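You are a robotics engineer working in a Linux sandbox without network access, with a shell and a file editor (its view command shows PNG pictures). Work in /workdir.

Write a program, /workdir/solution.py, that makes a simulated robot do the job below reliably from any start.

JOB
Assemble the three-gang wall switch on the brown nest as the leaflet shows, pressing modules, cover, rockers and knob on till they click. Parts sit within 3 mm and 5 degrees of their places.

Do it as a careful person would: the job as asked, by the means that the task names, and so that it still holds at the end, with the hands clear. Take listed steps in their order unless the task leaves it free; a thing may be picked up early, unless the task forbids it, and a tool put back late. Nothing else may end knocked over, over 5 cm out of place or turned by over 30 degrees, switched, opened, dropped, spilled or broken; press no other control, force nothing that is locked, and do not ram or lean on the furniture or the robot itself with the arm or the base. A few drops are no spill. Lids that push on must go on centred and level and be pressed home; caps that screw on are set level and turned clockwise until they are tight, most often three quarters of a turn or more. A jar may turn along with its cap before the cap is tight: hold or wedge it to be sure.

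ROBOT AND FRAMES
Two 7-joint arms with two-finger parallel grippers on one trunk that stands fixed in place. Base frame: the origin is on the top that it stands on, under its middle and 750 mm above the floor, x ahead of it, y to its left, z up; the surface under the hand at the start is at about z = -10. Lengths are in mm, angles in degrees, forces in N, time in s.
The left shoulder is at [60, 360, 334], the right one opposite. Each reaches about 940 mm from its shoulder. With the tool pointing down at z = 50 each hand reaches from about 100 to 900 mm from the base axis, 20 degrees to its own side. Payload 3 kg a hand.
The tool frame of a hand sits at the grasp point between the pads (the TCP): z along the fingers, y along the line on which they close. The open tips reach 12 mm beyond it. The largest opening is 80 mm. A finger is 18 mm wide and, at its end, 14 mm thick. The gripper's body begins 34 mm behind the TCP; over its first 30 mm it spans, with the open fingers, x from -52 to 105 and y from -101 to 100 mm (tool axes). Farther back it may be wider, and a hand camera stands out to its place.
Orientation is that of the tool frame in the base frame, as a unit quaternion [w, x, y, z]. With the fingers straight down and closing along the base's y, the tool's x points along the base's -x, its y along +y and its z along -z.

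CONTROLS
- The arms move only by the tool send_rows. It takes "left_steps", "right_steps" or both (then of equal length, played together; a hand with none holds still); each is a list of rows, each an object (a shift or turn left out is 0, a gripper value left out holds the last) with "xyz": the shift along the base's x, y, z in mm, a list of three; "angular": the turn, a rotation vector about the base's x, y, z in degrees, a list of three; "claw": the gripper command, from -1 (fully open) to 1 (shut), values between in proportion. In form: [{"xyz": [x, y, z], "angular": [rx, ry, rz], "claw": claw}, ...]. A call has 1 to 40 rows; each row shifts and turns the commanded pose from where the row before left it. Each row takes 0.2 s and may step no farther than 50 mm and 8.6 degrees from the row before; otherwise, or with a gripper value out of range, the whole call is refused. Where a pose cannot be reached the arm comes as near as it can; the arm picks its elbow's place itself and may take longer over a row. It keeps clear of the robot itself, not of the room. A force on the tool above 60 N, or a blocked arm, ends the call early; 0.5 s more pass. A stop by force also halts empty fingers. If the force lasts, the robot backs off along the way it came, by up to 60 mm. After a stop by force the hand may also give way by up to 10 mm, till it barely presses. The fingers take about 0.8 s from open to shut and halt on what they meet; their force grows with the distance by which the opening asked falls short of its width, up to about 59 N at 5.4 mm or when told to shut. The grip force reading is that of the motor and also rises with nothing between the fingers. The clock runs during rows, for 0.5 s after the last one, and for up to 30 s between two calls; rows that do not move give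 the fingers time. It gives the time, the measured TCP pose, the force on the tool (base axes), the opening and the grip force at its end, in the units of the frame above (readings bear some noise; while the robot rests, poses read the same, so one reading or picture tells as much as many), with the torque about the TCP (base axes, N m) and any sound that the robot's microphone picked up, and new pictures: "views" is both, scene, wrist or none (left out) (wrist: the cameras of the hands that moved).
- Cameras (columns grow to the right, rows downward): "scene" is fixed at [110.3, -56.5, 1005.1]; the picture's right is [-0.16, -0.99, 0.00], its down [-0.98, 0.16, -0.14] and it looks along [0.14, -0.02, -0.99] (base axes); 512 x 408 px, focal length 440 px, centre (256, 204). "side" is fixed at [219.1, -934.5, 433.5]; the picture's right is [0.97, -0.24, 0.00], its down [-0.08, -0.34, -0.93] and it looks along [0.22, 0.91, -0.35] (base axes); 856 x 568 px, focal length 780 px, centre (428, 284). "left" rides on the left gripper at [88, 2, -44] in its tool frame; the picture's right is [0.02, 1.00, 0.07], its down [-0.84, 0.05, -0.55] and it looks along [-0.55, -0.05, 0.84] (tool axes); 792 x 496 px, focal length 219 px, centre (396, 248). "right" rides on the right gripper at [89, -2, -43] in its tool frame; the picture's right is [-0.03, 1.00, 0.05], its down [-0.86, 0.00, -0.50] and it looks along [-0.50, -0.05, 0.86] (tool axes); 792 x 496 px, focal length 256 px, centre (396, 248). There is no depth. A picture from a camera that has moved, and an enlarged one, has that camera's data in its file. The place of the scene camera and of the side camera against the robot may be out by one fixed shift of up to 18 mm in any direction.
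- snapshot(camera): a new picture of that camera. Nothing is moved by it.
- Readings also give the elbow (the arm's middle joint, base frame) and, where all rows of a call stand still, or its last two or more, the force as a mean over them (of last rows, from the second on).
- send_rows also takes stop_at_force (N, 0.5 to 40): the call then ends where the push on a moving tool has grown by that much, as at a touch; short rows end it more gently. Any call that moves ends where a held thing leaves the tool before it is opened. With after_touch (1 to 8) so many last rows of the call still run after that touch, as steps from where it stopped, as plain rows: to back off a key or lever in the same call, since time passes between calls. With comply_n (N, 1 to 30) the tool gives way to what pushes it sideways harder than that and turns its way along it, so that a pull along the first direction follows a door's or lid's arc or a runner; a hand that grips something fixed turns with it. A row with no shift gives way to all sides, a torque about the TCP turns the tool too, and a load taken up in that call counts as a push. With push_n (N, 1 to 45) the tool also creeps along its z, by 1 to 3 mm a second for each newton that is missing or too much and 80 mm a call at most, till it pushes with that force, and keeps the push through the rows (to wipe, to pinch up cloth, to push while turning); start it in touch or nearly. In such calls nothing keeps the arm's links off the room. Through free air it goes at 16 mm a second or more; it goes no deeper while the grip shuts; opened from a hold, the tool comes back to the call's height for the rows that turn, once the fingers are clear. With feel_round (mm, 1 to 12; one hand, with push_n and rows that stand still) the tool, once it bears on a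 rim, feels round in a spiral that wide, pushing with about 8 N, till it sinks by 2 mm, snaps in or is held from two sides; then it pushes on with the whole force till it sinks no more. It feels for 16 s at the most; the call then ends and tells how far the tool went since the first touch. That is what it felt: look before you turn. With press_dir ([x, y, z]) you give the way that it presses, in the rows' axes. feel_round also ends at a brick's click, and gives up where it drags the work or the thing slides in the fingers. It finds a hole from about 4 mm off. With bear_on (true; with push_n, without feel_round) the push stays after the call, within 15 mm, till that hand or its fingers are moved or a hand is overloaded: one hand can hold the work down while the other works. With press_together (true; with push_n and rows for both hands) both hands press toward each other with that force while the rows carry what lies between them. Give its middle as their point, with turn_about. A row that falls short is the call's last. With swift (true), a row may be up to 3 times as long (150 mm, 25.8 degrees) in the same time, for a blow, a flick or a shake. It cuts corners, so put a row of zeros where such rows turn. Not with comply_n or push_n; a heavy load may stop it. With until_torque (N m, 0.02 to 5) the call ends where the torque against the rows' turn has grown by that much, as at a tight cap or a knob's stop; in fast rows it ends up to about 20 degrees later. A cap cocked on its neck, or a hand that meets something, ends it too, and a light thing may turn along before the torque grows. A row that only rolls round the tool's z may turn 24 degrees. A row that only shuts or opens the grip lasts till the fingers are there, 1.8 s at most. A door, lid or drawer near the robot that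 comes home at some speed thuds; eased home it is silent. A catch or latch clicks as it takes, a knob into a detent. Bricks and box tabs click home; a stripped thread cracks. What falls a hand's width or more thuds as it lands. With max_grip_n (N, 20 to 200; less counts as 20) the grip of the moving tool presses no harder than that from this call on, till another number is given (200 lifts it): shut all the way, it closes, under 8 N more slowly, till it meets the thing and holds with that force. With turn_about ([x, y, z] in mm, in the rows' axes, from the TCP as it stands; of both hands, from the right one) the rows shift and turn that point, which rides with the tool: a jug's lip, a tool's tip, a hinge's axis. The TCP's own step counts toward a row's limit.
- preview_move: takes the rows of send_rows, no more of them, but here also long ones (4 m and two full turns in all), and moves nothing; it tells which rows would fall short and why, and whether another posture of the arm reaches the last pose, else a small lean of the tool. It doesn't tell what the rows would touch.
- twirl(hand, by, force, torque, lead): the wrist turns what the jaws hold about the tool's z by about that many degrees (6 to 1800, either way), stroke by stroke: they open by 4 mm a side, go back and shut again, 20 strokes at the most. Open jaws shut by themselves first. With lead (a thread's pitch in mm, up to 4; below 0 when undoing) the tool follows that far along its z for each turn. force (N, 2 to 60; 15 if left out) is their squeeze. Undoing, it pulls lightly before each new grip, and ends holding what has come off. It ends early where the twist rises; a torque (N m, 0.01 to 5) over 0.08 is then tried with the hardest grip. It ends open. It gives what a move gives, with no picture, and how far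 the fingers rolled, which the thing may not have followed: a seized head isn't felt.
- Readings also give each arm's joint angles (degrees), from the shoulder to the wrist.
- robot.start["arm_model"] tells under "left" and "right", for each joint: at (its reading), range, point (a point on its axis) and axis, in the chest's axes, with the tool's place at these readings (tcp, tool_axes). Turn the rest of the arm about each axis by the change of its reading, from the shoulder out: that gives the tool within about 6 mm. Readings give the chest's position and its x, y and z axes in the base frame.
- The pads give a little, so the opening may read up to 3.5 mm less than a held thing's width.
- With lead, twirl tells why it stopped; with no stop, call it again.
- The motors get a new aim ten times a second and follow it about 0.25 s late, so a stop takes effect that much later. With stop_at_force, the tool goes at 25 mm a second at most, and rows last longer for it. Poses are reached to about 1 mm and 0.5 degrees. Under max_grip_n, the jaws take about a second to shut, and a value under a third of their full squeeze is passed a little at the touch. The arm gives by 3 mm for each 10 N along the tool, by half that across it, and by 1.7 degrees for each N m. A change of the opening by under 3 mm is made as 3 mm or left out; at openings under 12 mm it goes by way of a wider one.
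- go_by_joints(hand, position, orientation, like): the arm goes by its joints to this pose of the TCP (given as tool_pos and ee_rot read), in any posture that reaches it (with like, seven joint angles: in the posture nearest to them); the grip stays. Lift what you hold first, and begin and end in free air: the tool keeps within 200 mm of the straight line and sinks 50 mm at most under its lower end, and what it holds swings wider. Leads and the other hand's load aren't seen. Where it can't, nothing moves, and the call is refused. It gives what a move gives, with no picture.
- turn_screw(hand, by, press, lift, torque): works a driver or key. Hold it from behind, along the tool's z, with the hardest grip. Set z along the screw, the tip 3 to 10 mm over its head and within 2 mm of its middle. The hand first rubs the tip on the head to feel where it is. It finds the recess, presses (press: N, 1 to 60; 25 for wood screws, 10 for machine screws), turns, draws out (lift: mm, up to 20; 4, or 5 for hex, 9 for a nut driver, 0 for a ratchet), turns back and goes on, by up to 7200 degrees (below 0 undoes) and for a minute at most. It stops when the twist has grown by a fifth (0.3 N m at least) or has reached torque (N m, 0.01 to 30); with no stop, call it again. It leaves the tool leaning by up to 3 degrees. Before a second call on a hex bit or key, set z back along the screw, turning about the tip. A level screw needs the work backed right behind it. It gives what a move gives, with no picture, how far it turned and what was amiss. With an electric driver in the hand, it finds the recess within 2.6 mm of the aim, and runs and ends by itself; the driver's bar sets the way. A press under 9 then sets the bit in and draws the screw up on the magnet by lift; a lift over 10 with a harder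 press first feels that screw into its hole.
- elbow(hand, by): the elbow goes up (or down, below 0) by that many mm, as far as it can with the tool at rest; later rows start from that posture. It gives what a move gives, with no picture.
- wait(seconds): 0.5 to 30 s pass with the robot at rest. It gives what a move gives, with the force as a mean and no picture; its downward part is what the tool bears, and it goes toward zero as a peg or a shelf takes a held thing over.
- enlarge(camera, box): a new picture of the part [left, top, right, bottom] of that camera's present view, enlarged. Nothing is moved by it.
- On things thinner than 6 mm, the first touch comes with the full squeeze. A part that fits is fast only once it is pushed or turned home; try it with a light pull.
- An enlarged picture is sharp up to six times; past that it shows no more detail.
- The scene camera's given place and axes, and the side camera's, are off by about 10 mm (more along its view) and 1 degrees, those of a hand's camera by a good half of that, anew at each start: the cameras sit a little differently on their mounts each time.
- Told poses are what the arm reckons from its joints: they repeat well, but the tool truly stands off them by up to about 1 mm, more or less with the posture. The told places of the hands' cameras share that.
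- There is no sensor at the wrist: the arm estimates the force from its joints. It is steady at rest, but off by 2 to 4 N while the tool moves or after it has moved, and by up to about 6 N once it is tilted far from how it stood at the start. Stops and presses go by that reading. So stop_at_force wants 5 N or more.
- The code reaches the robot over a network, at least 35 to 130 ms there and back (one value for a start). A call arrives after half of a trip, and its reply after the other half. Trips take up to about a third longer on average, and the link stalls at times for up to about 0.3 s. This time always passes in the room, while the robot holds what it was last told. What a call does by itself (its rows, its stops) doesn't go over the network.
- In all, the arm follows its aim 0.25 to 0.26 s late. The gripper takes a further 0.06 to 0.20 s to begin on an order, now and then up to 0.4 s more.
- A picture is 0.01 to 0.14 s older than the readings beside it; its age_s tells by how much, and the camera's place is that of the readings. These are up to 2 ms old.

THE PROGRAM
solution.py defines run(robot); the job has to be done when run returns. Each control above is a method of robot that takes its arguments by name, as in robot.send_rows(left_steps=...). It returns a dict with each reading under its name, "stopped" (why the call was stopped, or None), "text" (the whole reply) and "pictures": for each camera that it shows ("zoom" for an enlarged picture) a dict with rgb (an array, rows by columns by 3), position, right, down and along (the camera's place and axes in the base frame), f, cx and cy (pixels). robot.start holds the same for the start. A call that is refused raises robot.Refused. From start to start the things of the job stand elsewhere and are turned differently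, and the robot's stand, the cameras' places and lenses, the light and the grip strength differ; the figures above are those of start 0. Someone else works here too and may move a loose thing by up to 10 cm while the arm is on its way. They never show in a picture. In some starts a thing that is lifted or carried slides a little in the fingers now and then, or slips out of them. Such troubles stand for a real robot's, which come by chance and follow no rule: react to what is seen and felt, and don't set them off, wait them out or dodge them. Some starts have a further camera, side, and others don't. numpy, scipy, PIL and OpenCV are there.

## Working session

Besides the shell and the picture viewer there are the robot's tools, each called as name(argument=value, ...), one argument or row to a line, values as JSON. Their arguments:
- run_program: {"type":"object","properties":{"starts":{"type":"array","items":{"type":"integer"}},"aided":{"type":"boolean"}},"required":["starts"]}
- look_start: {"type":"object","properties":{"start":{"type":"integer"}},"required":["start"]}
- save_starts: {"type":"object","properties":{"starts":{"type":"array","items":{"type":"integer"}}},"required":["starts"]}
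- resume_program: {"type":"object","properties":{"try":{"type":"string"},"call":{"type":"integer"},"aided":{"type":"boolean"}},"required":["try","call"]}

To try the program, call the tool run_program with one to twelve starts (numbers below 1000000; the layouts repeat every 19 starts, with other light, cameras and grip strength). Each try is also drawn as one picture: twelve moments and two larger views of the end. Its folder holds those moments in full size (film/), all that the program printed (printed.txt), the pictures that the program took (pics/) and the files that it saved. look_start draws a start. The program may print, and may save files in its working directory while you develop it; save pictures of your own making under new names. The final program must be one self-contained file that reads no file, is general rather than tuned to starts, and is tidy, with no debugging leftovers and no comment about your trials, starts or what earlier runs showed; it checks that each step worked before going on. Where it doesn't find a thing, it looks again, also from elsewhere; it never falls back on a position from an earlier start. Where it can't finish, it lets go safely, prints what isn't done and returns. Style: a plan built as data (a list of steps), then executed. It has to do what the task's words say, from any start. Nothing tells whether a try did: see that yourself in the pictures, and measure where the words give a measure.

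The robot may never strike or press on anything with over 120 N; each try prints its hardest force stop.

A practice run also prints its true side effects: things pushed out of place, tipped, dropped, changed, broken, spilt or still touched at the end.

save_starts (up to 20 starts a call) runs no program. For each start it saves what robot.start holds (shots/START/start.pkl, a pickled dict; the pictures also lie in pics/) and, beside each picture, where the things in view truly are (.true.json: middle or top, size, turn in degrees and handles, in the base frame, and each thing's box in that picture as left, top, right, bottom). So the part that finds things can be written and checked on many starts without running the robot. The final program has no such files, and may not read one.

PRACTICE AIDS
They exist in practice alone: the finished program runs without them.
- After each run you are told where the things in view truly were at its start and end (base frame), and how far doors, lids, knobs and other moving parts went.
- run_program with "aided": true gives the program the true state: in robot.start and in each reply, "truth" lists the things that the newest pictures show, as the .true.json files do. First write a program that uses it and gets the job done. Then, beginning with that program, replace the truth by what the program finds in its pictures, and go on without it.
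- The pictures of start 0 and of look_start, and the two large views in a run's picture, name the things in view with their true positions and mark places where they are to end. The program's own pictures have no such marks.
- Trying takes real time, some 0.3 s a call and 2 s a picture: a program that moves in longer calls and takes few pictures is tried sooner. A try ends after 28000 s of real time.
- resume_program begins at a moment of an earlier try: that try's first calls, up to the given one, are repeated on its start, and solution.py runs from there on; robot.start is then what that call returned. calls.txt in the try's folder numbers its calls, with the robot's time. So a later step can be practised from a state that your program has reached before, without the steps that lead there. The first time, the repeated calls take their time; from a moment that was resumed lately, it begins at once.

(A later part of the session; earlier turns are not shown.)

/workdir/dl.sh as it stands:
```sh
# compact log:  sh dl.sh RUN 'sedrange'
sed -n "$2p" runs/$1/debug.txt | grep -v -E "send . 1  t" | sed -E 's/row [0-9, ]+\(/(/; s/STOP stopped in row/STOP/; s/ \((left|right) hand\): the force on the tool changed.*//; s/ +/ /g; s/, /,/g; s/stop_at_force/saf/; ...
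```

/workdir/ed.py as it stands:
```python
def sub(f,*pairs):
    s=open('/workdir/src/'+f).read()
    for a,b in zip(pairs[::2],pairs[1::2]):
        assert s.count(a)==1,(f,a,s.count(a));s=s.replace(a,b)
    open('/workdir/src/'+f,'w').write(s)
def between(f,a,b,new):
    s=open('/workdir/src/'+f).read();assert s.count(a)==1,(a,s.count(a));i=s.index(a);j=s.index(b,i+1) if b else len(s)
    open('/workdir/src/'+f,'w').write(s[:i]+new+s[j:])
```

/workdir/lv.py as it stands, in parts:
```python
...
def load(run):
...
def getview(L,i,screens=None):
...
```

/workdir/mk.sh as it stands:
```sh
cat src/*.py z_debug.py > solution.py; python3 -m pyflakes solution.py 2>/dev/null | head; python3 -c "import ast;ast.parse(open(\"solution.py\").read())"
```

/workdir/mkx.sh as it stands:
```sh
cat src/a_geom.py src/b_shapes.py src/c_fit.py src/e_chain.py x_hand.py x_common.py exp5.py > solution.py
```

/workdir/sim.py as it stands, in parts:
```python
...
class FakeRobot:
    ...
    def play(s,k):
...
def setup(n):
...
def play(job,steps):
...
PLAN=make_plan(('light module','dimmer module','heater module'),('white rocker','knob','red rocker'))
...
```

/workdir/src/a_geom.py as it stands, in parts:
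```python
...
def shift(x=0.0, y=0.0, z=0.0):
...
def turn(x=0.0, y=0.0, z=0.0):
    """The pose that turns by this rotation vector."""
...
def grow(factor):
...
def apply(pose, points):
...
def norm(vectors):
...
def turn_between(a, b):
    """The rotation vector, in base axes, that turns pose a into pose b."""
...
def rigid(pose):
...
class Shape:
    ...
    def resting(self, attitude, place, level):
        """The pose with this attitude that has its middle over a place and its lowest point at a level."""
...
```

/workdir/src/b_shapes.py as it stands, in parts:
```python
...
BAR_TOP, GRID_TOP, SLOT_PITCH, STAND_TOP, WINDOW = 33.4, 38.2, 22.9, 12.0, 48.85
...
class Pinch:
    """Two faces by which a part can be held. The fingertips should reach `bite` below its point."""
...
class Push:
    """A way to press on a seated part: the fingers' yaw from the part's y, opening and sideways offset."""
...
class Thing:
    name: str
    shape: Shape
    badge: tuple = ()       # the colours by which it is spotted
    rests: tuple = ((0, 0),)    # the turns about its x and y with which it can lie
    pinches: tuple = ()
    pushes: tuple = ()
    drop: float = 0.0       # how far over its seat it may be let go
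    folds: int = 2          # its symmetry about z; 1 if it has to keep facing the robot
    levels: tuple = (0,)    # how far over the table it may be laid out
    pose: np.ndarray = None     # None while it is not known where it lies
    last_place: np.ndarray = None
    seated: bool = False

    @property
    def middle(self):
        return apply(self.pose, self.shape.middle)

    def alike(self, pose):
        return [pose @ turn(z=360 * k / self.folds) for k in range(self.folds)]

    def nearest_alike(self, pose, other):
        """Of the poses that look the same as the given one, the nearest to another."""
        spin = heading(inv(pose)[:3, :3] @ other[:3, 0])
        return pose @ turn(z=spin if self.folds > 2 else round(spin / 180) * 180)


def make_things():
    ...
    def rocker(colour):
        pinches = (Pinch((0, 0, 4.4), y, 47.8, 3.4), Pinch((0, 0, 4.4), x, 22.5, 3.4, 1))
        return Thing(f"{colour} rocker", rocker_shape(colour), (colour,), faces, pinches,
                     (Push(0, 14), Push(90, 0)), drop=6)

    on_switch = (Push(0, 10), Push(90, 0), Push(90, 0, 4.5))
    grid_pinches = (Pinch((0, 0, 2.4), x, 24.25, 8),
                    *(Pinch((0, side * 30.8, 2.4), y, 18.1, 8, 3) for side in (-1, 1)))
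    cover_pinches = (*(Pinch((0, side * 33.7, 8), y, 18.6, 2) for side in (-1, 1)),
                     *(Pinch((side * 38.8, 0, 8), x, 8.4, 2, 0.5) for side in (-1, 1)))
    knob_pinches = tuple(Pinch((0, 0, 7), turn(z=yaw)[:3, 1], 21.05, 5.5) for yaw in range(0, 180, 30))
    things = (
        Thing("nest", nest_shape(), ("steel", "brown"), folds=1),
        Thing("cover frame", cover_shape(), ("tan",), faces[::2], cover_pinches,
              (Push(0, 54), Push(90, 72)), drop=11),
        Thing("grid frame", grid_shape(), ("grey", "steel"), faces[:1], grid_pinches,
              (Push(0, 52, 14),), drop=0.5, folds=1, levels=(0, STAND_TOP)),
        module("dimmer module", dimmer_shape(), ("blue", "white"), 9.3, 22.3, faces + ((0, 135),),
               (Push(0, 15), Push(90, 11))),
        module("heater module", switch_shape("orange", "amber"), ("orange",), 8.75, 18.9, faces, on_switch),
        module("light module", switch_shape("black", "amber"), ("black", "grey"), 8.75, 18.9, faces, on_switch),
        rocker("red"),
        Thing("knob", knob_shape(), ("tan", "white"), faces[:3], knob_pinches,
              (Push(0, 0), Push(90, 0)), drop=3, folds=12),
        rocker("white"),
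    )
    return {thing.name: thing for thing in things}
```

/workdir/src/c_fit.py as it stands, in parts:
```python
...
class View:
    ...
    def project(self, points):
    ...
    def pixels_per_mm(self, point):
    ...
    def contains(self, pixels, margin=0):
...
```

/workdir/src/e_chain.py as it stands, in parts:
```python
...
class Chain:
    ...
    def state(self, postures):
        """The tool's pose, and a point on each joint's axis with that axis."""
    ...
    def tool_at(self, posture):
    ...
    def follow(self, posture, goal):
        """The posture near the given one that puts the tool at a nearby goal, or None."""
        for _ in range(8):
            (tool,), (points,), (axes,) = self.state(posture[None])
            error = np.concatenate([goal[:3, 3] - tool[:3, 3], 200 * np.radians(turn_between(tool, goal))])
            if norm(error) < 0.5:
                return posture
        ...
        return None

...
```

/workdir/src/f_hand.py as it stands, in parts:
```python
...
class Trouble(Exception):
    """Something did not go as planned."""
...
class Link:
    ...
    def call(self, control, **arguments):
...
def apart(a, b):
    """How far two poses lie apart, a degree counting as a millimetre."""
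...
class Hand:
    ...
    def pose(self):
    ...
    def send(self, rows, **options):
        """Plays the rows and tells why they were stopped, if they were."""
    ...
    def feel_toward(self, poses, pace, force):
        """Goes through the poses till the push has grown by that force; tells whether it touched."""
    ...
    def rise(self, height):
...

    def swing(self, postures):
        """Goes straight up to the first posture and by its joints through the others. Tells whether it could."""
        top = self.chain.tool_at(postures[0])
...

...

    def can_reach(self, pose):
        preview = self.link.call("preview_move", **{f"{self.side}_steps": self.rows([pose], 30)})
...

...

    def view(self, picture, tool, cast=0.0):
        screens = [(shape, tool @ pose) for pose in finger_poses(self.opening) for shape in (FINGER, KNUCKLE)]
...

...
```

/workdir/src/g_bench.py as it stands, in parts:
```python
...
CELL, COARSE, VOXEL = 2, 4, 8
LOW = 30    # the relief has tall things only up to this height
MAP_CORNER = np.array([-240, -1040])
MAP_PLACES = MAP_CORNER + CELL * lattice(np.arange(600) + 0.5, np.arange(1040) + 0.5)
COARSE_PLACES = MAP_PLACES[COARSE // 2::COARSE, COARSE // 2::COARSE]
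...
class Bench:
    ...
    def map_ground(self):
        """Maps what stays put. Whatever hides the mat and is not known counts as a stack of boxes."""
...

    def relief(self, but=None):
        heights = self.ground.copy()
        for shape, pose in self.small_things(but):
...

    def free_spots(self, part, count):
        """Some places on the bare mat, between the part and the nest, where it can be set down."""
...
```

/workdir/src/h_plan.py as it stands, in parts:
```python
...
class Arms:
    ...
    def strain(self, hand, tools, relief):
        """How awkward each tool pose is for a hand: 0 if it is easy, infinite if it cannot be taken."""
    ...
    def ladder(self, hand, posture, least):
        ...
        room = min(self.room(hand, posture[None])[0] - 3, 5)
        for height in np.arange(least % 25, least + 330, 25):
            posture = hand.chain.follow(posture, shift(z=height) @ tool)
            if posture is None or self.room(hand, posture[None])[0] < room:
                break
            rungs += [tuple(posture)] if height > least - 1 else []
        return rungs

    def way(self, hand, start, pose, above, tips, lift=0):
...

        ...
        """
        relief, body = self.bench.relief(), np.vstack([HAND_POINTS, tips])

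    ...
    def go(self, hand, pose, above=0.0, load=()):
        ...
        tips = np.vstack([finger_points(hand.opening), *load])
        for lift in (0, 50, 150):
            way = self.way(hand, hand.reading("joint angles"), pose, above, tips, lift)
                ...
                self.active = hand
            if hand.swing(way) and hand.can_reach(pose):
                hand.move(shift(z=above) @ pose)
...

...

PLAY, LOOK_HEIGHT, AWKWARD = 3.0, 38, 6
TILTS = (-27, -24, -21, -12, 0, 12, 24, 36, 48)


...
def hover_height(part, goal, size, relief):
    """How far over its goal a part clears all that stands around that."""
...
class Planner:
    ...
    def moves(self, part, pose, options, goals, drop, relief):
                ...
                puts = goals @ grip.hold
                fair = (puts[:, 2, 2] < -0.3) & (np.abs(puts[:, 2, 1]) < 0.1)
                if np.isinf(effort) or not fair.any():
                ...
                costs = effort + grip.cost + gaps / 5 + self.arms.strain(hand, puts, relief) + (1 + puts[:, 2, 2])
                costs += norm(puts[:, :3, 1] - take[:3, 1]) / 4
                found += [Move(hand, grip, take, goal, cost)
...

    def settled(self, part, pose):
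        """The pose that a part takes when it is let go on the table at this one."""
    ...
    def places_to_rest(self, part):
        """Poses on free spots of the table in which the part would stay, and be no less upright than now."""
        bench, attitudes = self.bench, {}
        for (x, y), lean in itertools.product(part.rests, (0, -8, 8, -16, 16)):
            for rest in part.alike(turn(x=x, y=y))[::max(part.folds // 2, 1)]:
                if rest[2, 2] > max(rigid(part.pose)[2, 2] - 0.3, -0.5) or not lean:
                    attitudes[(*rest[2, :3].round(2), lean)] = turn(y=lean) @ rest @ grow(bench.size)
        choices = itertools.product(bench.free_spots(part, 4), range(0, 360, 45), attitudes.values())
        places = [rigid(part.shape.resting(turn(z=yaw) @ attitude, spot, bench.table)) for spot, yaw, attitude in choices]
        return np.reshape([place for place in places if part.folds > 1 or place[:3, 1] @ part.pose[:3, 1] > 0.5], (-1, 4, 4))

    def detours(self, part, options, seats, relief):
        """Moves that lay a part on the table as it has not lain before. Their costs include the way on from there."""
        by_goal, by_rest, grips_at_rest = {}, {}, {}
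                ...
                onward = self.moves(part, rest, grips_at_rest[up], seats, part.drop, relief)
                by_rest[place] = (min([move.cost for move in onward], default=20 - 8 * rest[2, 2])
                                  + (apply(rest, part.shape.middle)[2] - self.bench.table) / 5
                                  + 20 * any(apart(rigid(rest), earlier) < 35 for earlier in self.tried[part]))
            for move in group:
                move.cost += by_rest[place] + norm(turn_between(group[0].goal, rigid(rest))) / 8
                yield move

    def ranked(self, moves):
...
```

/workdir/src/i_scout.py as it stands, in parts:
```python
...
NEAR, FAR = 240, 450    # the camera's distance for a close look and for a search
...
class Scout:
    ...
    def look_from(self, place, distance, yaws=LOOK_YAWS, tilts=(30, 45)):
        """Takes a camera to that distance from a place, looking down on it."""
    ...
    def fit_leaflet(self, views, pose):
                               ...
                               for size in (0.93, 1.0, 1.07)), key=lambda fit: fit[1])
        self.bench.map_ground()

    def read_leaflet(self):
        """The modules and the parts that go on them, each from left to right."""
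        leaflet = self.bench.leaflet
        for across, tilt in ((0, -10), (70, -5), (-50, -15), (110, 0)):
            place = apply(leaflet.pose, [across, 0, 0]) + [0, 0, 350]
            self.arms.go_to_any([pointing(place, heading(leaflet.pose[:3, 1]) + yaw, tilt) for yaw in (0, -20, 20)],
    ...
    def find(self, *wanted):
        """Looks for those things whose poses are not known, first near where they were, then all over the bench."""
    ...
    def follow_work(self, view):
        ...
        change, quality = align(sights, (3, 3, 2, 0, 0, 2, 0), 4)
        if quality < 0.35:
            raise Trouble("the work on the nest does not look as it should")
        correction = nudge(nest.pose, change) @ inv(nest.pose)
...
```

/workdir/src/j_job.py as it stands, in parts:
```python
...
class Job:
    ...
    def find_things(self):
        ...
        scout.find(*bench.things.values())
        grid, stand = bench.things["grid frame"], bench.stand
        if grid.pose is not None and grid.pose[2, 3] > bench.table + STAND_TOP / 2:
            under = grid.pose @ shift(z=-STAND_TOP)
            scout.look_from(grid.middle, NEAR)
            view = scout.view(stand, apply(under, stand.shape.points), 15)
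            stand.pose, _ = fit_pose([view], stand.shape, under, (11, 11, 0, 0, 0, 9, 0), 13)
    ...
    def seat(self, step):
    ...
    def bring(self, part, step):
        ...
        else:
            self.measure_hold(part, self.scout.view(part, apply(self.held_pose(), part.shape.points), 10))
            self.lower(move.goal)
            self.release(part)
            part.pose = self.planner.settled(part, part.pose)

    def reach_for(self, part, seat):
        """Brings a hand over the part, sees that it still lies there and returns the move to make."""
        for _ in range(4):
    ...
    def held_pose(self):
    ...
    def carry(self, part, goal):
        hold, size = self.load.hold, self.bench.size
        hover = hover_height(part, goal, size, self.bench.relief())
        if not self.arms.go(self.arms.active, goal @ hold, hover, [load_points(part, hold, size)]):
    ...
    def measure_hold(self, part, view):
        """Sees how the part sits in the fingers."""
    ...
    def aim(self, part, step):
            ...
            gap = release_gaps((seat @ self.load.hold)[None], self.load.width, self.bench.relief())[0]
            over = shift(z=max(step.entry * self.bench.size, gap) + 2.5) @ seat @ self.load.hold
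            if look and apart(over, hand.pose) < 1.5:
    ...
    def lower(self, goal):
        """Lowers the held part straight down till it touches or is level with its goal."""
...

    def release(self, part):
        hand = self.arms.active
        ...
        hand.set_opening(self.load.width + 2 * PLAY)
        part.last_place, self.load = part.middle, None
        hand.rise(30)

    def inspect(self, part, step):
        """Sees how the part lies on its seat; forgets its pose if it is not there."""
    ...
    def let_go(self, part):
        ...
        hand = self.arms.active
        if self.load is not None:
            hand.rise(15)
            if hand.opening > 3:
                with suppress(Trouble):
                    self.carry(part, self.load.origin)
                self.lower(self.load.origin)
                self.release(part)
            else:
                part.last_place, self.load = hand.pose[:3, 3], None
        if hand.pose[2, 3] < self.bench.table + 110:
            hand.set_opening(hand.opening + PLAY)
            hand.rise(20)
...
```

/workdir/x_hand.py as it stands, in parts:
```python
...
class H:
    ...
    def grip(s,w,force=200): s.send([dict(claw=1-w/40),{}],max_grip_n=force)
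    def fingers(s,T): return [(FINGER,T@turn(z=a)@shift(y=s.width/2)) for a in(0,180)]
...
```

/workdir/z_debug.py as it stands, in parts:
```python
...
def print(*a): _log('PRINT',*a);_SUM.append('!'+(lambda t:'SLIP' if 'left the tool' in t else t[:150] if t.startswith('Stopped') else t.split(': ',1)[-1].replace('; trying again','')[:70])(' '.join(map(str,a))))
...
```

```bash
cd /workdir && sh dl.sh 033_start5 '/301 PRINT/,/ 380 /' 100 | grep -E "light v" | awk '{printf "%s:%s ",$4,$5}'; python3 - <<'E'
from lv import *
L=load('033_start5')
for i in range(58,100):
    V=getview(L,i);p=V.project(np.array([266,137,15.]))
    if V.contains(p,20): print(i,p.round(),round(V.focal),round(V.pixels_per_mm(np.array([266,137,15.])),1),end='; ')
E
python3 lv.py 033_start8 v72 v75 v74; cat src/d_colour.py
```

```text
v65:0.00 v65:0.00 v66:0.00 v66:0.00 v67:0.00 v67:0.00 v70:0.00 v70:0.00 v71:0.00 v71:0.00 v72:0.00 v72:0.00 v74:0.00 v74:0.00 v76:0.00 v76:0.00 v77:0.00 v77:0.00 v78:0.00 v78:0.00 v80:0.37 v80:0.00 v81:0.13 v81:0.13 v82:0.18 v82:0.14 v83:0.00 v83:0.00 v85:0.19 v85:0.16 v86:0.00 v86:0.00 v87:0.08 v87:0.10 v89:0.22 v89:0.10 v90:0.11 v90:0.15 v91:0.18 v91:0.23 v92:0.13 v92:0.05 v93:0.00 v93:0.00 v95:0.00 v95:0.00 v96:0.00 v96:0.00 v98:0.27 v98:0.07 v99:0.00 v99:0.00 v100:0.27 v100:0.32 v101:0.00 v101:0.00 v103:0.31 v103:0.32 v104:0.00 v104:0.00 v105:0.00 v105:0.00 v106:0.19 v106:0.39 v108:0.21 v108:0.34 v109:0.15 v109:0.20 v110:0.00 v110:0.00 v111:0.22 v111:0.31 62 [569. 193.] 227 0.5; 63 [432. 207.] 227 0.5; 64 [705. 180.] 227 0.5; 68 [276. 192.] 244 0.6; 73 [610.  95.] 227 0.5; 75 [282. 177.] 227 0.5; 79 [525. 297.] 227 0.5; 88 [394. 308.] 227 0.5; 97 [106. 214.] 244 0.6; # ----------------------------------------------------------------------------------------------
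# Finding things by their colours
# ----------------------------------------------------------------------------------------------

# The palest and the deepest tint of each colour, and its range of lightness against the mat's.
COLOURS = {
    "teal": ((-0.9, -0.06), (-1.8, -0.15), (-0.4, 1.2)),
    "black": ((0.06, -0.05), (-0.06, 0.08), (-2.5, -0.25)),
    "grey": ((0.06, -0.05), (-0.08, 0.1), (-0.6, 0.6)),
    "steel": ((0.08, -0.08), (-0.08, 0.08), (-0.3, 1.3)),
    "white": ((0.08, -0.1), (-0.08, 0.06), (0.0, 2.5)),
    "orange": ((0.5, -0.45), (0.8, -1.4), (-0.8, 1.2)),
    "amber": ((0.3, -0.4), (0.45, -1.6), (-1.3, 1.5)),
    "red": ((0.4, 0.0), (1.8, 0.0), (-1.2, 1.2)),
    "blue": ((-0.25, 0.35), (-0.75, 0.65), (-1.2, 1.0)),
    "tan": ((0.12, -0.2), (0.26, -0.65), (-0.8, 1.3)),
    "brown": ((0.28, -0.1), (0.6, -0.36), (-1.6, 0.4)),
}
NEUTRAL = {"black", "grey", "steel", "white"}


def likeness(view, pixels):
    """For each colour and the mat, how well the pixels pass for it, from 0 to 1."""
    colours = {**COLOURS, "mat": (0.5 * view.mat, 1.5 * view.mat, (-1.6, 0.8))}
    tones, misfits = view.tones(pixels), []
    for pale, deep, (darkest, lightest) in colours.values():
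        way, tint = np.subtract(deep, pale), tones[..., :2] - pale
        along = np.clip(tint @ way / (way @ way), 0, 1)[..., None] * way
        light = tones[..., 2] - np.clip(tones[..., 2], darkest, lightest)
        misfits.append((norm(tint - along) / (0.06 + 0.12 * norm(along + pale))) ** 2 + (light / 0.2) ** 2)
    least = np.min(misfits, 0)
    return dict(zip(colours, np.exp((least - misfits) / 2 - (least / 12) ** 2).astype(np.float32)))


def unexplained(view, pixels):
    """Which pixels show something other than the shapes that the view is known to have in it."""
    seen, clear = likeness(view, pixels), view.contains(pixels)
    for shape, pose in view.screens:
        colours = {solid.colour for solid in shape.solids}
        colours |= NEUTRAL if colours & NEUTRAL else set()
        fits = None in colours or np.max([seen[colour] for colour in colours], 0) > 0.15
        clear &= ~(fits & (render(view, shape, pose, pixels) >= 0))
    return clear


def match_colours(view, shape, poses, slack, credit):
    """Slides poses that lie at one place, by up to slack, to where the view has the shape's colours.

    Returns for each pose how well its colours match there, from 0 to 1, and the pose as slid.
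    Pixels that other things may account for match with the given credit.
    """
    middle = apply(poses[0], shape.middle)
    cell = shape.radius / 19
    steps = int(slack / cell)
    offsets = np.arange(-23 - steps, 24 + steps) * cell * view.pixels_per_mm(middle)
    offsets *= norm(view.rays(view.project(middle)))
    pixels = view.project(middle) + lattice(offsets, offsets)
    clear = unexplained(view, pixels).astype(np.float32)
    seen = {colour: match * clear for colour, match in likeness(view, pixels).items()}
    colours = np.array([solid.colour for solid in shape.solids] + [""])
    own = np.max([seen[colour] for colour in colours[:-1]], 0)

    def total(image, mask):
        return cv2.matchTemplate(image, mask.astype(np.float32), cv2.TM_CCORR)

    matches = []
    for pose in poses:
        drawn = colours[render(view, shape, pose, pixels[steps:steps + 47, steps:steps + 47])]
        inside = drawn != ""
        halo = cv2.dilate(inside.astype(np.uint8), disc(2)) > ndimage.binary_fill_holes(inside)
        hits = sum(total(seen[colour] + credit * (1 - clear), drawn == colour) for colour in set(colours[:-1]))
        score = hits / (inside.sum() + 1 + total(own, halo))
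        column, row = np.unravel_index(score.argmax(), score.shape)
        centre = apply(pose, shape.middle)
        slid = view.on_level(view.project(centre) + offsets[[23 + column, 23 + row]], centre[2])
        matches.append((float(score.max()), shift(*(slid - centre)) @ pose if steps else pose))
    return matches


def agreement(view, shape, pose):
    """How well the colours of a shape at this pose match the view; less if most of it would be hidden."""
    in_sight = 1 - view.hidden(apply(pose, shape.edge_samples[0][::3]), view.screens).mean()
    return match_colours(view, shape, [pose], 0, 0.7)[0][0] * min(in_sight / 0.4, 1)


def patches(match, others, radius):
    """The cells of a map, best first, around which a patch of about this radius stands alone."""
    contrast = cv2.GaussianBlur(match, (0, 0), 0.5 * radius) - cv2.GaussianBlur(others, (0, 0), 1.1 * radius)
    cells = np.argwhere((contrast == cv2.dilate(contrast, disc(radius))) & (contrast > 0.06))
    return sorted(map(tuple, cells), key=lambda cell: -contrast[cell])
```

View /workdir/v/l.png

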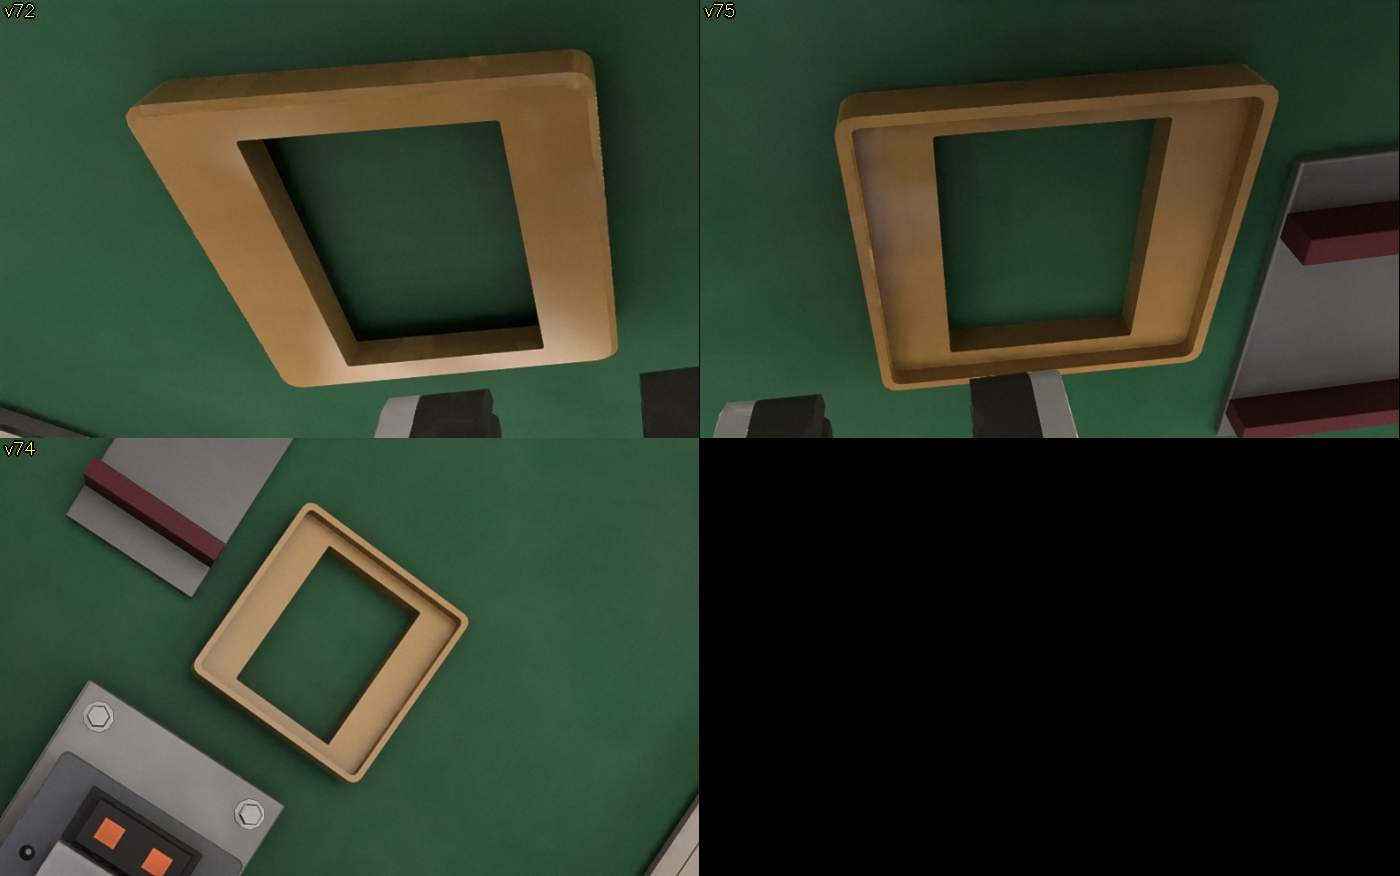

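```bash
cd /workdir && sed -E 's/ +/ /g; s/, /,/g' runs/033_start4/debug.txt | grep -B2 -E "NOSWING" | cut -c1-170 | head -14; for r in 3 4; do sed -E 's/ +/ /g; s/, /,/g' runs/033_start$r/debug.txt | grep -E "judge|FOUND|PRINT" | grep -B2 -A2 "not where" | cut -c1-140; done; grep -E "FOUND (knob|grid)" runs/033_start[34]/debug.txt
```

```text
 199 go_b r 0 t229 [384.4,-279.2,66.4] F [-0.7,0.4,-0.9] w 14.1 q [-80 35 61 164 -58 10 -51] 
 199 REFUSED go_by_joints was refused: it found no way there; nothing moved
 199 NOSWING right [ 94 3 -51 160 6 18 -57] [ 14 -36 4 142 -46 -21 -36] [-86 40 65 165 -59 12 -52]
--
 521 REFUSED go_by_joints was refused: it found no way there; nothing moved
 521 REFUSED go_by_joints was refused: it found no way there; nothing moved
 521 NOSWING left [ 27 22 30 131 -20 31 -193] [ 64 70 18 50 -19 62 -1]
--
 522 REFUSED go_by_joints was refused: it found no way there; nothing moved
 522 REFUSED go_by_joints was refused: it found no way there; nothing moved
 522 NOSWING left [ 59 59 19 63 -18 61 -24] [ 63 68 18 51 -19 62 0]
--
 524 go_b l 0 t666 [311.0,-375.5,236.9] F [0.3,0.8,0.1] w 13.8 q [ 45 63 55 53 -47 82 -11] 
 524 REFUSED go_by_joints was refused: it found no way there; nothing moved
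 466 judge <genexpr> knob v85 0.00 fit#249 q0.01 [ 162.1 -207. -9. ] yaw-0.9 tilt0.0 d [-1.3 1.2 -0. ]
 466 judge <genexpr> knob v85 0.00 fit#251 q0.01 [ 162.2 -207.5 -9.5] yaw-0.8 tilt1.7 d [ 0. 0. -0.]
 466 PRINT knob: it is not where it was; trying again
 472 judge recognise knob v87 0.86 fit#252 q0.93 [ 243.7 -176.8 -8.9] yaw11.0 tilt0.0 d [ 0.2 -0.3 0.1]
 477 judge <genexpr> knob v88 0.85 fit#253 q0.94 [ 243. -175.3 -8.8] yaw11.9 tilt0.2 d [-0.8 1.4 0.1]
 95 judge <genexpr> grid frame v47 0.24 fit#122 q0.39 [257.6 51.1 0.5] yaw-85.0 tilt0.4 d [-7.6 -8. 1.4]
 95 judge <genexpr> grid frame v47 0.43 fit#124 q0.57 [267.7 52.6 11. ] yaw-84.9 tilt0.5 d [ 3.8 -1. 5.6]
 95 PRINT grid frame: it is not where it was; trying again
 103 judge recognise grid frame v49 0.52 fit#126 q0.67 [267.4 53. 10.6] yaw-84.9 tilt0.0 d [-0.5 0.9 -0. ]
 107 judge <genexpr> grid frame v50 0.50 fit#133 q0.65 [267.9 52.6 10.8] yaw-84.9 tilt0.3 d [ 0.5 -0.4 0.2]
--
 293 judge <genexpr> light module v66 0.06 fit#183 q0.13 [324.2 28.8 9.4] yaw42.8 tilt86.9 d [ 4.4 4.2 -0.5]
 293 judge <genexpr> light module v66 0.23 fit#185 q0.41 [313.1 16.2 14.4] yaw44.8 tilt95.9 d [-0.2 -0.2 -0.1]
 293 PRINT light module: it is not where it was; trying again
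 300 judge recognise light module v68 0.31 fit#189 q0.37 [318.7 24.8 7.4] yaw44.2 tilt180.0 d [ 0.5 0.3 -0. ]
 304 judge recognise light module v68 0.67
runs/033_start3/debug.txt:  85 FOUND grid frame [283.2 182.8  -8.7] yaw-89.3 tilt0.0
runs/033_start3/debug.txt:  85 FOUND knob [ 163.4 -208.2   -8.9] yaw-1.0 tilt0.0
runs/033_start4/debug.txt:  90 FOUND grid frame [265.2  59.2  -0.9] yaw-84.9 tilt0.0
runs/033_start4/debug.txt:  90 FOUND knob [ 296.9 -390.9   -1.1] yaw10.5 tilt0.0
```

```bash
cd /workdir && cat > e1.py <<'E'
from ed import *
between('f_hand.py',"    def swing(self, postures):","    def can_reach(",'''    def swing(self, postures, stride):
        """Goes straight up to the first posture and by its joints through the others. Tells whether it could."""
        first, last = self.chain.state(postures[[0, -1]])[0]
        if apart(self.pose, first) > 10:
            self.move(first, pace=20, within=np.inf)
        if apart(self.pose, first) < 15:
            for start, goal in itertools.pairwise(postures):
                if not self.hop(start, goal, stride):
                    break
        return apart(self.pose, last) < 15

    def hop(self, start, goal, stride):
        """Goes from one posture to another, by halves if that is far or is refused. Tells whether it could."""
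        span, middle, tool = np.abs(goal - start).max(), (start + goal) / 2, self.chain.tool_at(goal)
        if span < 70 and apart(self.pose, tool) < stride:
            quaternion = np.roll(Rotation.from_matrix(tool[:3, :3]).as_quat(), 1)
            with suppress(Refusal):
                reply = self.link.call("go_by_joints", hand=self.side, position=tool[:3, 3].tolist(),
                                       orientation=quaternion.tolist(), like=goal.tolist())
                if reply["stopped"]:
                    raise Trouble(reply["stopped"])
                return True
        return span > 4 and self.hop(start, middle, stride) and self.hop(middle, goal, stride)

''')
sub('e_chain.py',"for _ in range(8):","for _ in range(12):")
sub('g_bench.py','''    def relief(self, but=None):
        heights = self.ground.copy()''','''    def relief(self, but=None, floor=0):
        heights = np.maximum(self.ground, np.float32(self.table + floor))''',
"LOW = 30    # the relief has tall things only up to this height\n","LOW = 30    # the relief has tall things only up to this height\nUNSEEN = 24     # how high a part reaches that has come to lie somewhere unnoticed\n")
sub('h_plan.py','''        for height in np.arange(least % 25, least + 330, 25):
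            posture = hand.chain.follow(posture, shift(z=height) @ tool)''','''        for height in (0, 18, 36, 55, 80, 110, 145, 185, 230, 280, 330):
            posture = hand.chain.follow(posture, shift(z=least + height) @ tool)''',
"            rungs += [tuple(posture)] if height > least - 1 else []","            rungs.append(tuple(posture))",
"relief, body = self.bench.relief(), np","relief, body = self.bench.relief(floor=UNSEEN), np",
"for lift in (0, 50, 150):","for lift in (0, 80):",
"hand.swing(way) and","hand.swing(way, 90 if load else 300) and",
"PLAY, LOOK_HEIGHT, AWKWARD = 3.0, 38, 6\n","PLAY, LOOK_HEIGHT, AWKWARD = 3.0, 38, 6\nTOPPLE, RETREAT = 30, shift(z=-75)  # the lean past which a part falls over when let go, and the fingers' way out then\n",
"fair = (puts[:, 2, 2] < -0.3) & (np.abs(puts[:, 2, 1]) < 0.1)","fair = (puts[:, 2, 0] > -0.38) & (np.abs(puts[:, 2, 1]) < 0.1) & (puts[:, 2, 2] < 0.1)",
"                costs += norm(puts[:, :3, 1] - take[:3, 1]) / 4","                costs += norm(puts[:, :3, 1] - take[:3, 1]) / 4 + 3 * np.maximum(-puts[:, 2, 0], 0)",
"itertools.product(part.rests, (0, -8, 8, -16, 16)):","itertools.product(part.rests, (0, *part.leans, *np.negative(part.leans))):",
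'''            for move in group:
                move.cost += by_rest[place] + norm(turn_between(group[0].goal, rigid(rest))) / 8
                yield move
''','''            lean = norm(turn_between(group[0].goal, rigid(rest)))
            for move in group:
                move.cost += by_rest[place] + min(lean, TOPPLE) / 8
                if lean > TOPPLE:
                    move.cost += self.arms.strain(move.hand, (move.goal @ move.grip.hold @ RETREAT)[None], relief)[0]
                if np.isfinite(move.cost):
                    yield move
''')
sub('b_shapes.py','''    levels: tuple = (0,)''','''    leans: tuple = (8, 16)  # by how much it may lean from a rest when it is set down
    levels: tuple = (0,)''',
'''    cover_pinches = (*(Pinch((0, side * 33.7, 8), y, 18.6, 2) for side in (-1, 1)),''','''    cover_pinches = (*(Pinch((along, side * 33.7, 8), y, 18.6, 2, abs(along) / 7)
                       for side in (-1, 1) for along in (0, -20, 20)),''',
"Push(90, 72)), drop=11),","Push(90, 72)), drop=11, leans=(68, 74)),")
sub('j_job.py','''            self.measure_hold(part, self.scout.view(part, apply(self.held_pose(), part.shape.points), 10))
            self.lower(move.goal)
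            self.release(part)
            part.pose = self.planner.settled(part, part.pose)
''','''            self.measure_hold(part, self.scout.view(part, apply(self.held_pose(), part.shape.points), 10))
            self.lower(move.goal)
            rest = self.planner.settled(part, self.held_pose())
            topples = norm(turn_between(move.goal, rigid(rest))) > TOPPLE
            self.release(part, topples)
            part.pose = None if topples else rest
''',
"hover_height(part, goal, size, self.bench.relief())","hover_height(part, goal, size, self.bench.relief(floor=UNSEEN))",
'''            over = shift(z=max(step.entry''','''            if gap > part.drop + 1.5:
                raise Trouble("it has slid in the fingers")
            over = shift(z=max(step.entry''',
'''    def release(self, part):''','''    def release(self, part, topples=False):''',
'''        part.last_place, self.load = part.middle, None
        hand.rise(30)''','''        part.last_place, self.load = part.middle, None
        if topples:
            hand.feel_toward([hand.pose @ RETREAT], 5, 10)
        hand.rise(90 if topples else 30)''',
'''        grid, stand = bench.things["grid frame"], bench.stand
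        if grid.pose is not None and grid.pose[2, 3] > bench.table + STAND_TOP / 2:
            under = grid.pose @ shift(z=-STAND_TOP)
            scout.look_from(grid.middle, NEAR)
''','''        bench.map_ground()
        grid, stand = bench.things["grid frame"], bench.stand
        grid.pose = None
        scout.find(grid)
        if grid.pose is not None and grid.pose[2, 3] > bench.table + STAND_TOP / 2:
            under = grid.pose @ shift(z=-STAND_TOP)
''')
between('j_job.py',"        if self.load is not None:\n","        if hand.pose[2, 3] < self.bench.table + 110",'''        if self.load is not None:
            hand.rise(15)
            with suppress(Trouble):
                if hand.holds():
                    self.carry(part, self.load.origin)
            if hand.holds():
                self.lower(self.load.origin)
                self.release(part)
            else:
                part.last_place, self.load = hand.pose[:3, 3], None
''')
sub('f_hand.py','''    def view(self, picture''','''    def holds(self):
        """Whether something stays between the shut fingers."""
        self.send([{}] * 5)
        return self.opening > 3

    def view(self, picture''')
sub('i_scout.py',"        if quality < 0.35:\n            raise Trouble(\"the work","        if quality < 0.3:\n            raise Trouble(\"the work")
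E
python3 e1.py; sh mk.sh; cat > sim2.py <<'E'
from sim import *
def one(a):
    n,name=a;job=setup(n);b=job.bench;out=[]
    for st in PLAN:
        p=b.things[st.part]
        if st.part in name:
            p.pose=p.shape.resting(turn(z=17*n)@turn(y=180)@grow(b.size),p.middle,b.table);out.append(play(job,[st]).split(' shun')[0])
        else: p.pose=job.seat(st)@grow(b.size);p.seated=True
    return '%d %s'%(n,' '.join(out))
if __name__=='__main__':
    from multiprocessing import Pool
    for r in Pool(2).imap(one,[(int(a),('light module','cover frame','red rocker','knob')) for a in sys.argv[1:]]): print(r,flush=True)
E
OMP_NUM_THREADS=1 python3 sim2.py 0 1 2 3 4 5 6 8 10 14
```

```text
0 lig:L~11,L4 cov:L~12,L2[7s] red:L~29,L~29,L~26,L~22,L~22,L~22 kno:L~27,L~22,L~5,L0[9s]
1 lig:R~15,R3 cov:R~11,R2[6s] red:L~26,L~22,L~22,L~22,L~22,L~22[9s] kno:L~26,L~22,L~6,L0[10s]
2 lig:R~11,R3 cov:R~11,R2[7s] red:R~27,R~22,R~22,R~22,R~22,R~22[6s] kno:R~26,R~22,R~6,R0[10s]
3 lig:R~11,R3 cov:R~11,R2[10s] red:L~25,L~22,L~22,L~22,L~22,L~22[7s] kno:L~25,L~22,L~5,L0[10s]
4 lig:L~14,R3 cov:R~11,R2[10s] red:R~26,R~22,R~22,R~22,R~22,R~22[7s] kno:R~26,R~22,R~5,R0[9s]
5 lig:R~11,R3 cov:R~11,R2[9s] red:R~26,R~22,R~22,R~22,R~22,R~22[7s] kno:R~30,R~25,R~23,R~22,R~5,R0[12s]
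6 lig:L~10,R3 cov:R~12,R2[6s] red:L~27,L~22,L~22,L~22,L~22,L~22[6s] kno:L~29,L~26,L~22,L~5,L0[10s]
8 lig:R~11,R3 cov:L~12,L2[8s] red:L~25,L~22,L~22,L~22,L~22,L~22[8s] kno:L~26,L~6,L0[10s]
10 lig:R~11,R3 cov:R~12,R2[9s] red:R~26,R~22,R~22,R~22,R~22,R~22[8s] kno:R~26,R~22,R~5,R0[15s]
14 lig:L~34,L~27,L~9,L3[10s] cov:L~12,L2[8s] red:R~25,R~22,R~22,R~22,R~22,R~22[11s] kno:FAIL
```

```bash
cd /workdir && cat > e1.py <<'E'
from ed import *
between('h_plan.py',"        bench, attitudes = self.bench, {}\n","    def detours(",'''        bench, attitudes = self.bench, {}
        for (x, y), lean, side in itertools.product(part.rests, (0, 8, 16, *part.leans), (-1, 1)):
            for rest in part.alike(turn(x=x, y=y))[::max(part.folds // 2, 1)]:
                if not lean or rest[2, 2] > (0.9 if lean in part.leans else max(rigid(part.pose)[2, 2] - 0.3, -0.5)):
                    attitudes[(*rest[2, :3].round(2), side * lean)] = turn(y=side * lean) @ rest @ grow(bench.size)
        places = np.reshape([rigid(part.shape.resting(turn(z=yaw) @ attitude, spot, bench.table))
                             for spot in bench.free_spots(part, 4) for yaw in range(0, 360, 45)
                             for attitude in attitudes.values()], (-1, 4, 4))
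        return places if part.folds > 1 else places[places[:, :3, 1] @ part.pose[:3, 1] > 0.5]

''')
sub('h_plan.py',"TOPPLE, RETREAT = 30, shift(z=-75)  # the lean past which a part falls over when let go, and the fingers' way out then\n","TOPPLE = 50     # a part that is set down with more lean than this falls toward the hand,\nRETREAT = shift(z=-75)  # which then draws back like this\n",
"min(lean, TOPPLE) / 8","min(lean, 30) / 8")
sub('b_shapes.py',"    leans: tuple = (8, 16)  # by how much it may lean from a rest when it is set down\n","    leans: tuple = ()       # steep leans from which it still falls upright when it is set down\n",
"drop=6)","drop=6, leans=(28, 40))","drop=3, folds=12)","drop=3, folds=12, leans=(28, 40))")
E
python3 e1.py; sh mk.sh; OMP_NUM_THREADS=1 python3 sim2.py 0 1 2 3 5 8 
```

```text
0 lig:L~11,L4 cov:L~12,L2[7s] red:L~29,L~29,L~26,L~6,L1 kno:L~27,L~6,L0[8s]
1 lig:R~15,R3 cov:R~11,R2[6s] red:L~26,L~5,L0 kno:L~26,L~22,L~6,L0[15s]
2 lig:R~11,R3 cov:R~11,R2[8s] red:R~27,R~5,R1 kno:R~26,R~5,R0[9s]
3 lig:R~11,R3 cov:R~11,R2[11s] red:L~25,L~6,L0 kno:L~25,L~6,L0[6s]
5 lig:R~11,R3 cov:R~11,R2[10s] red:R~26,R~5,R0 kno:R~30,R~25,R~23,R~5,R0[12s]
8 lig:R~11,R3 cov:L~12,L2[8s] red:L~25,L~6,L1 kno:L~26,L~6,L0[12s]
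```

```bash
cd /workdir && cat > e1.py <<'E'
from ed import *
sub('h_plan.py',"default=20 - 8 * rest[2, 2])","default=12 + 8 * (1 - up[2]) ** 2)")
E
python3 e1.py; sh mk.sh; python3 -c "import solution"; OMP_NUM_THREADS=1 python3 sim.py 8 12
```

```text
8 gri:R2 dim:R4 hea:L3 lig:L4 cov:L2 red:R1 whi:R1 kno:R0 shun0 hops60
12 gri:R2 dim:R4 hea:R5 lig:R4 cov:R2 red:R1 whi:R0 kno:R0 shun0 hops64
```

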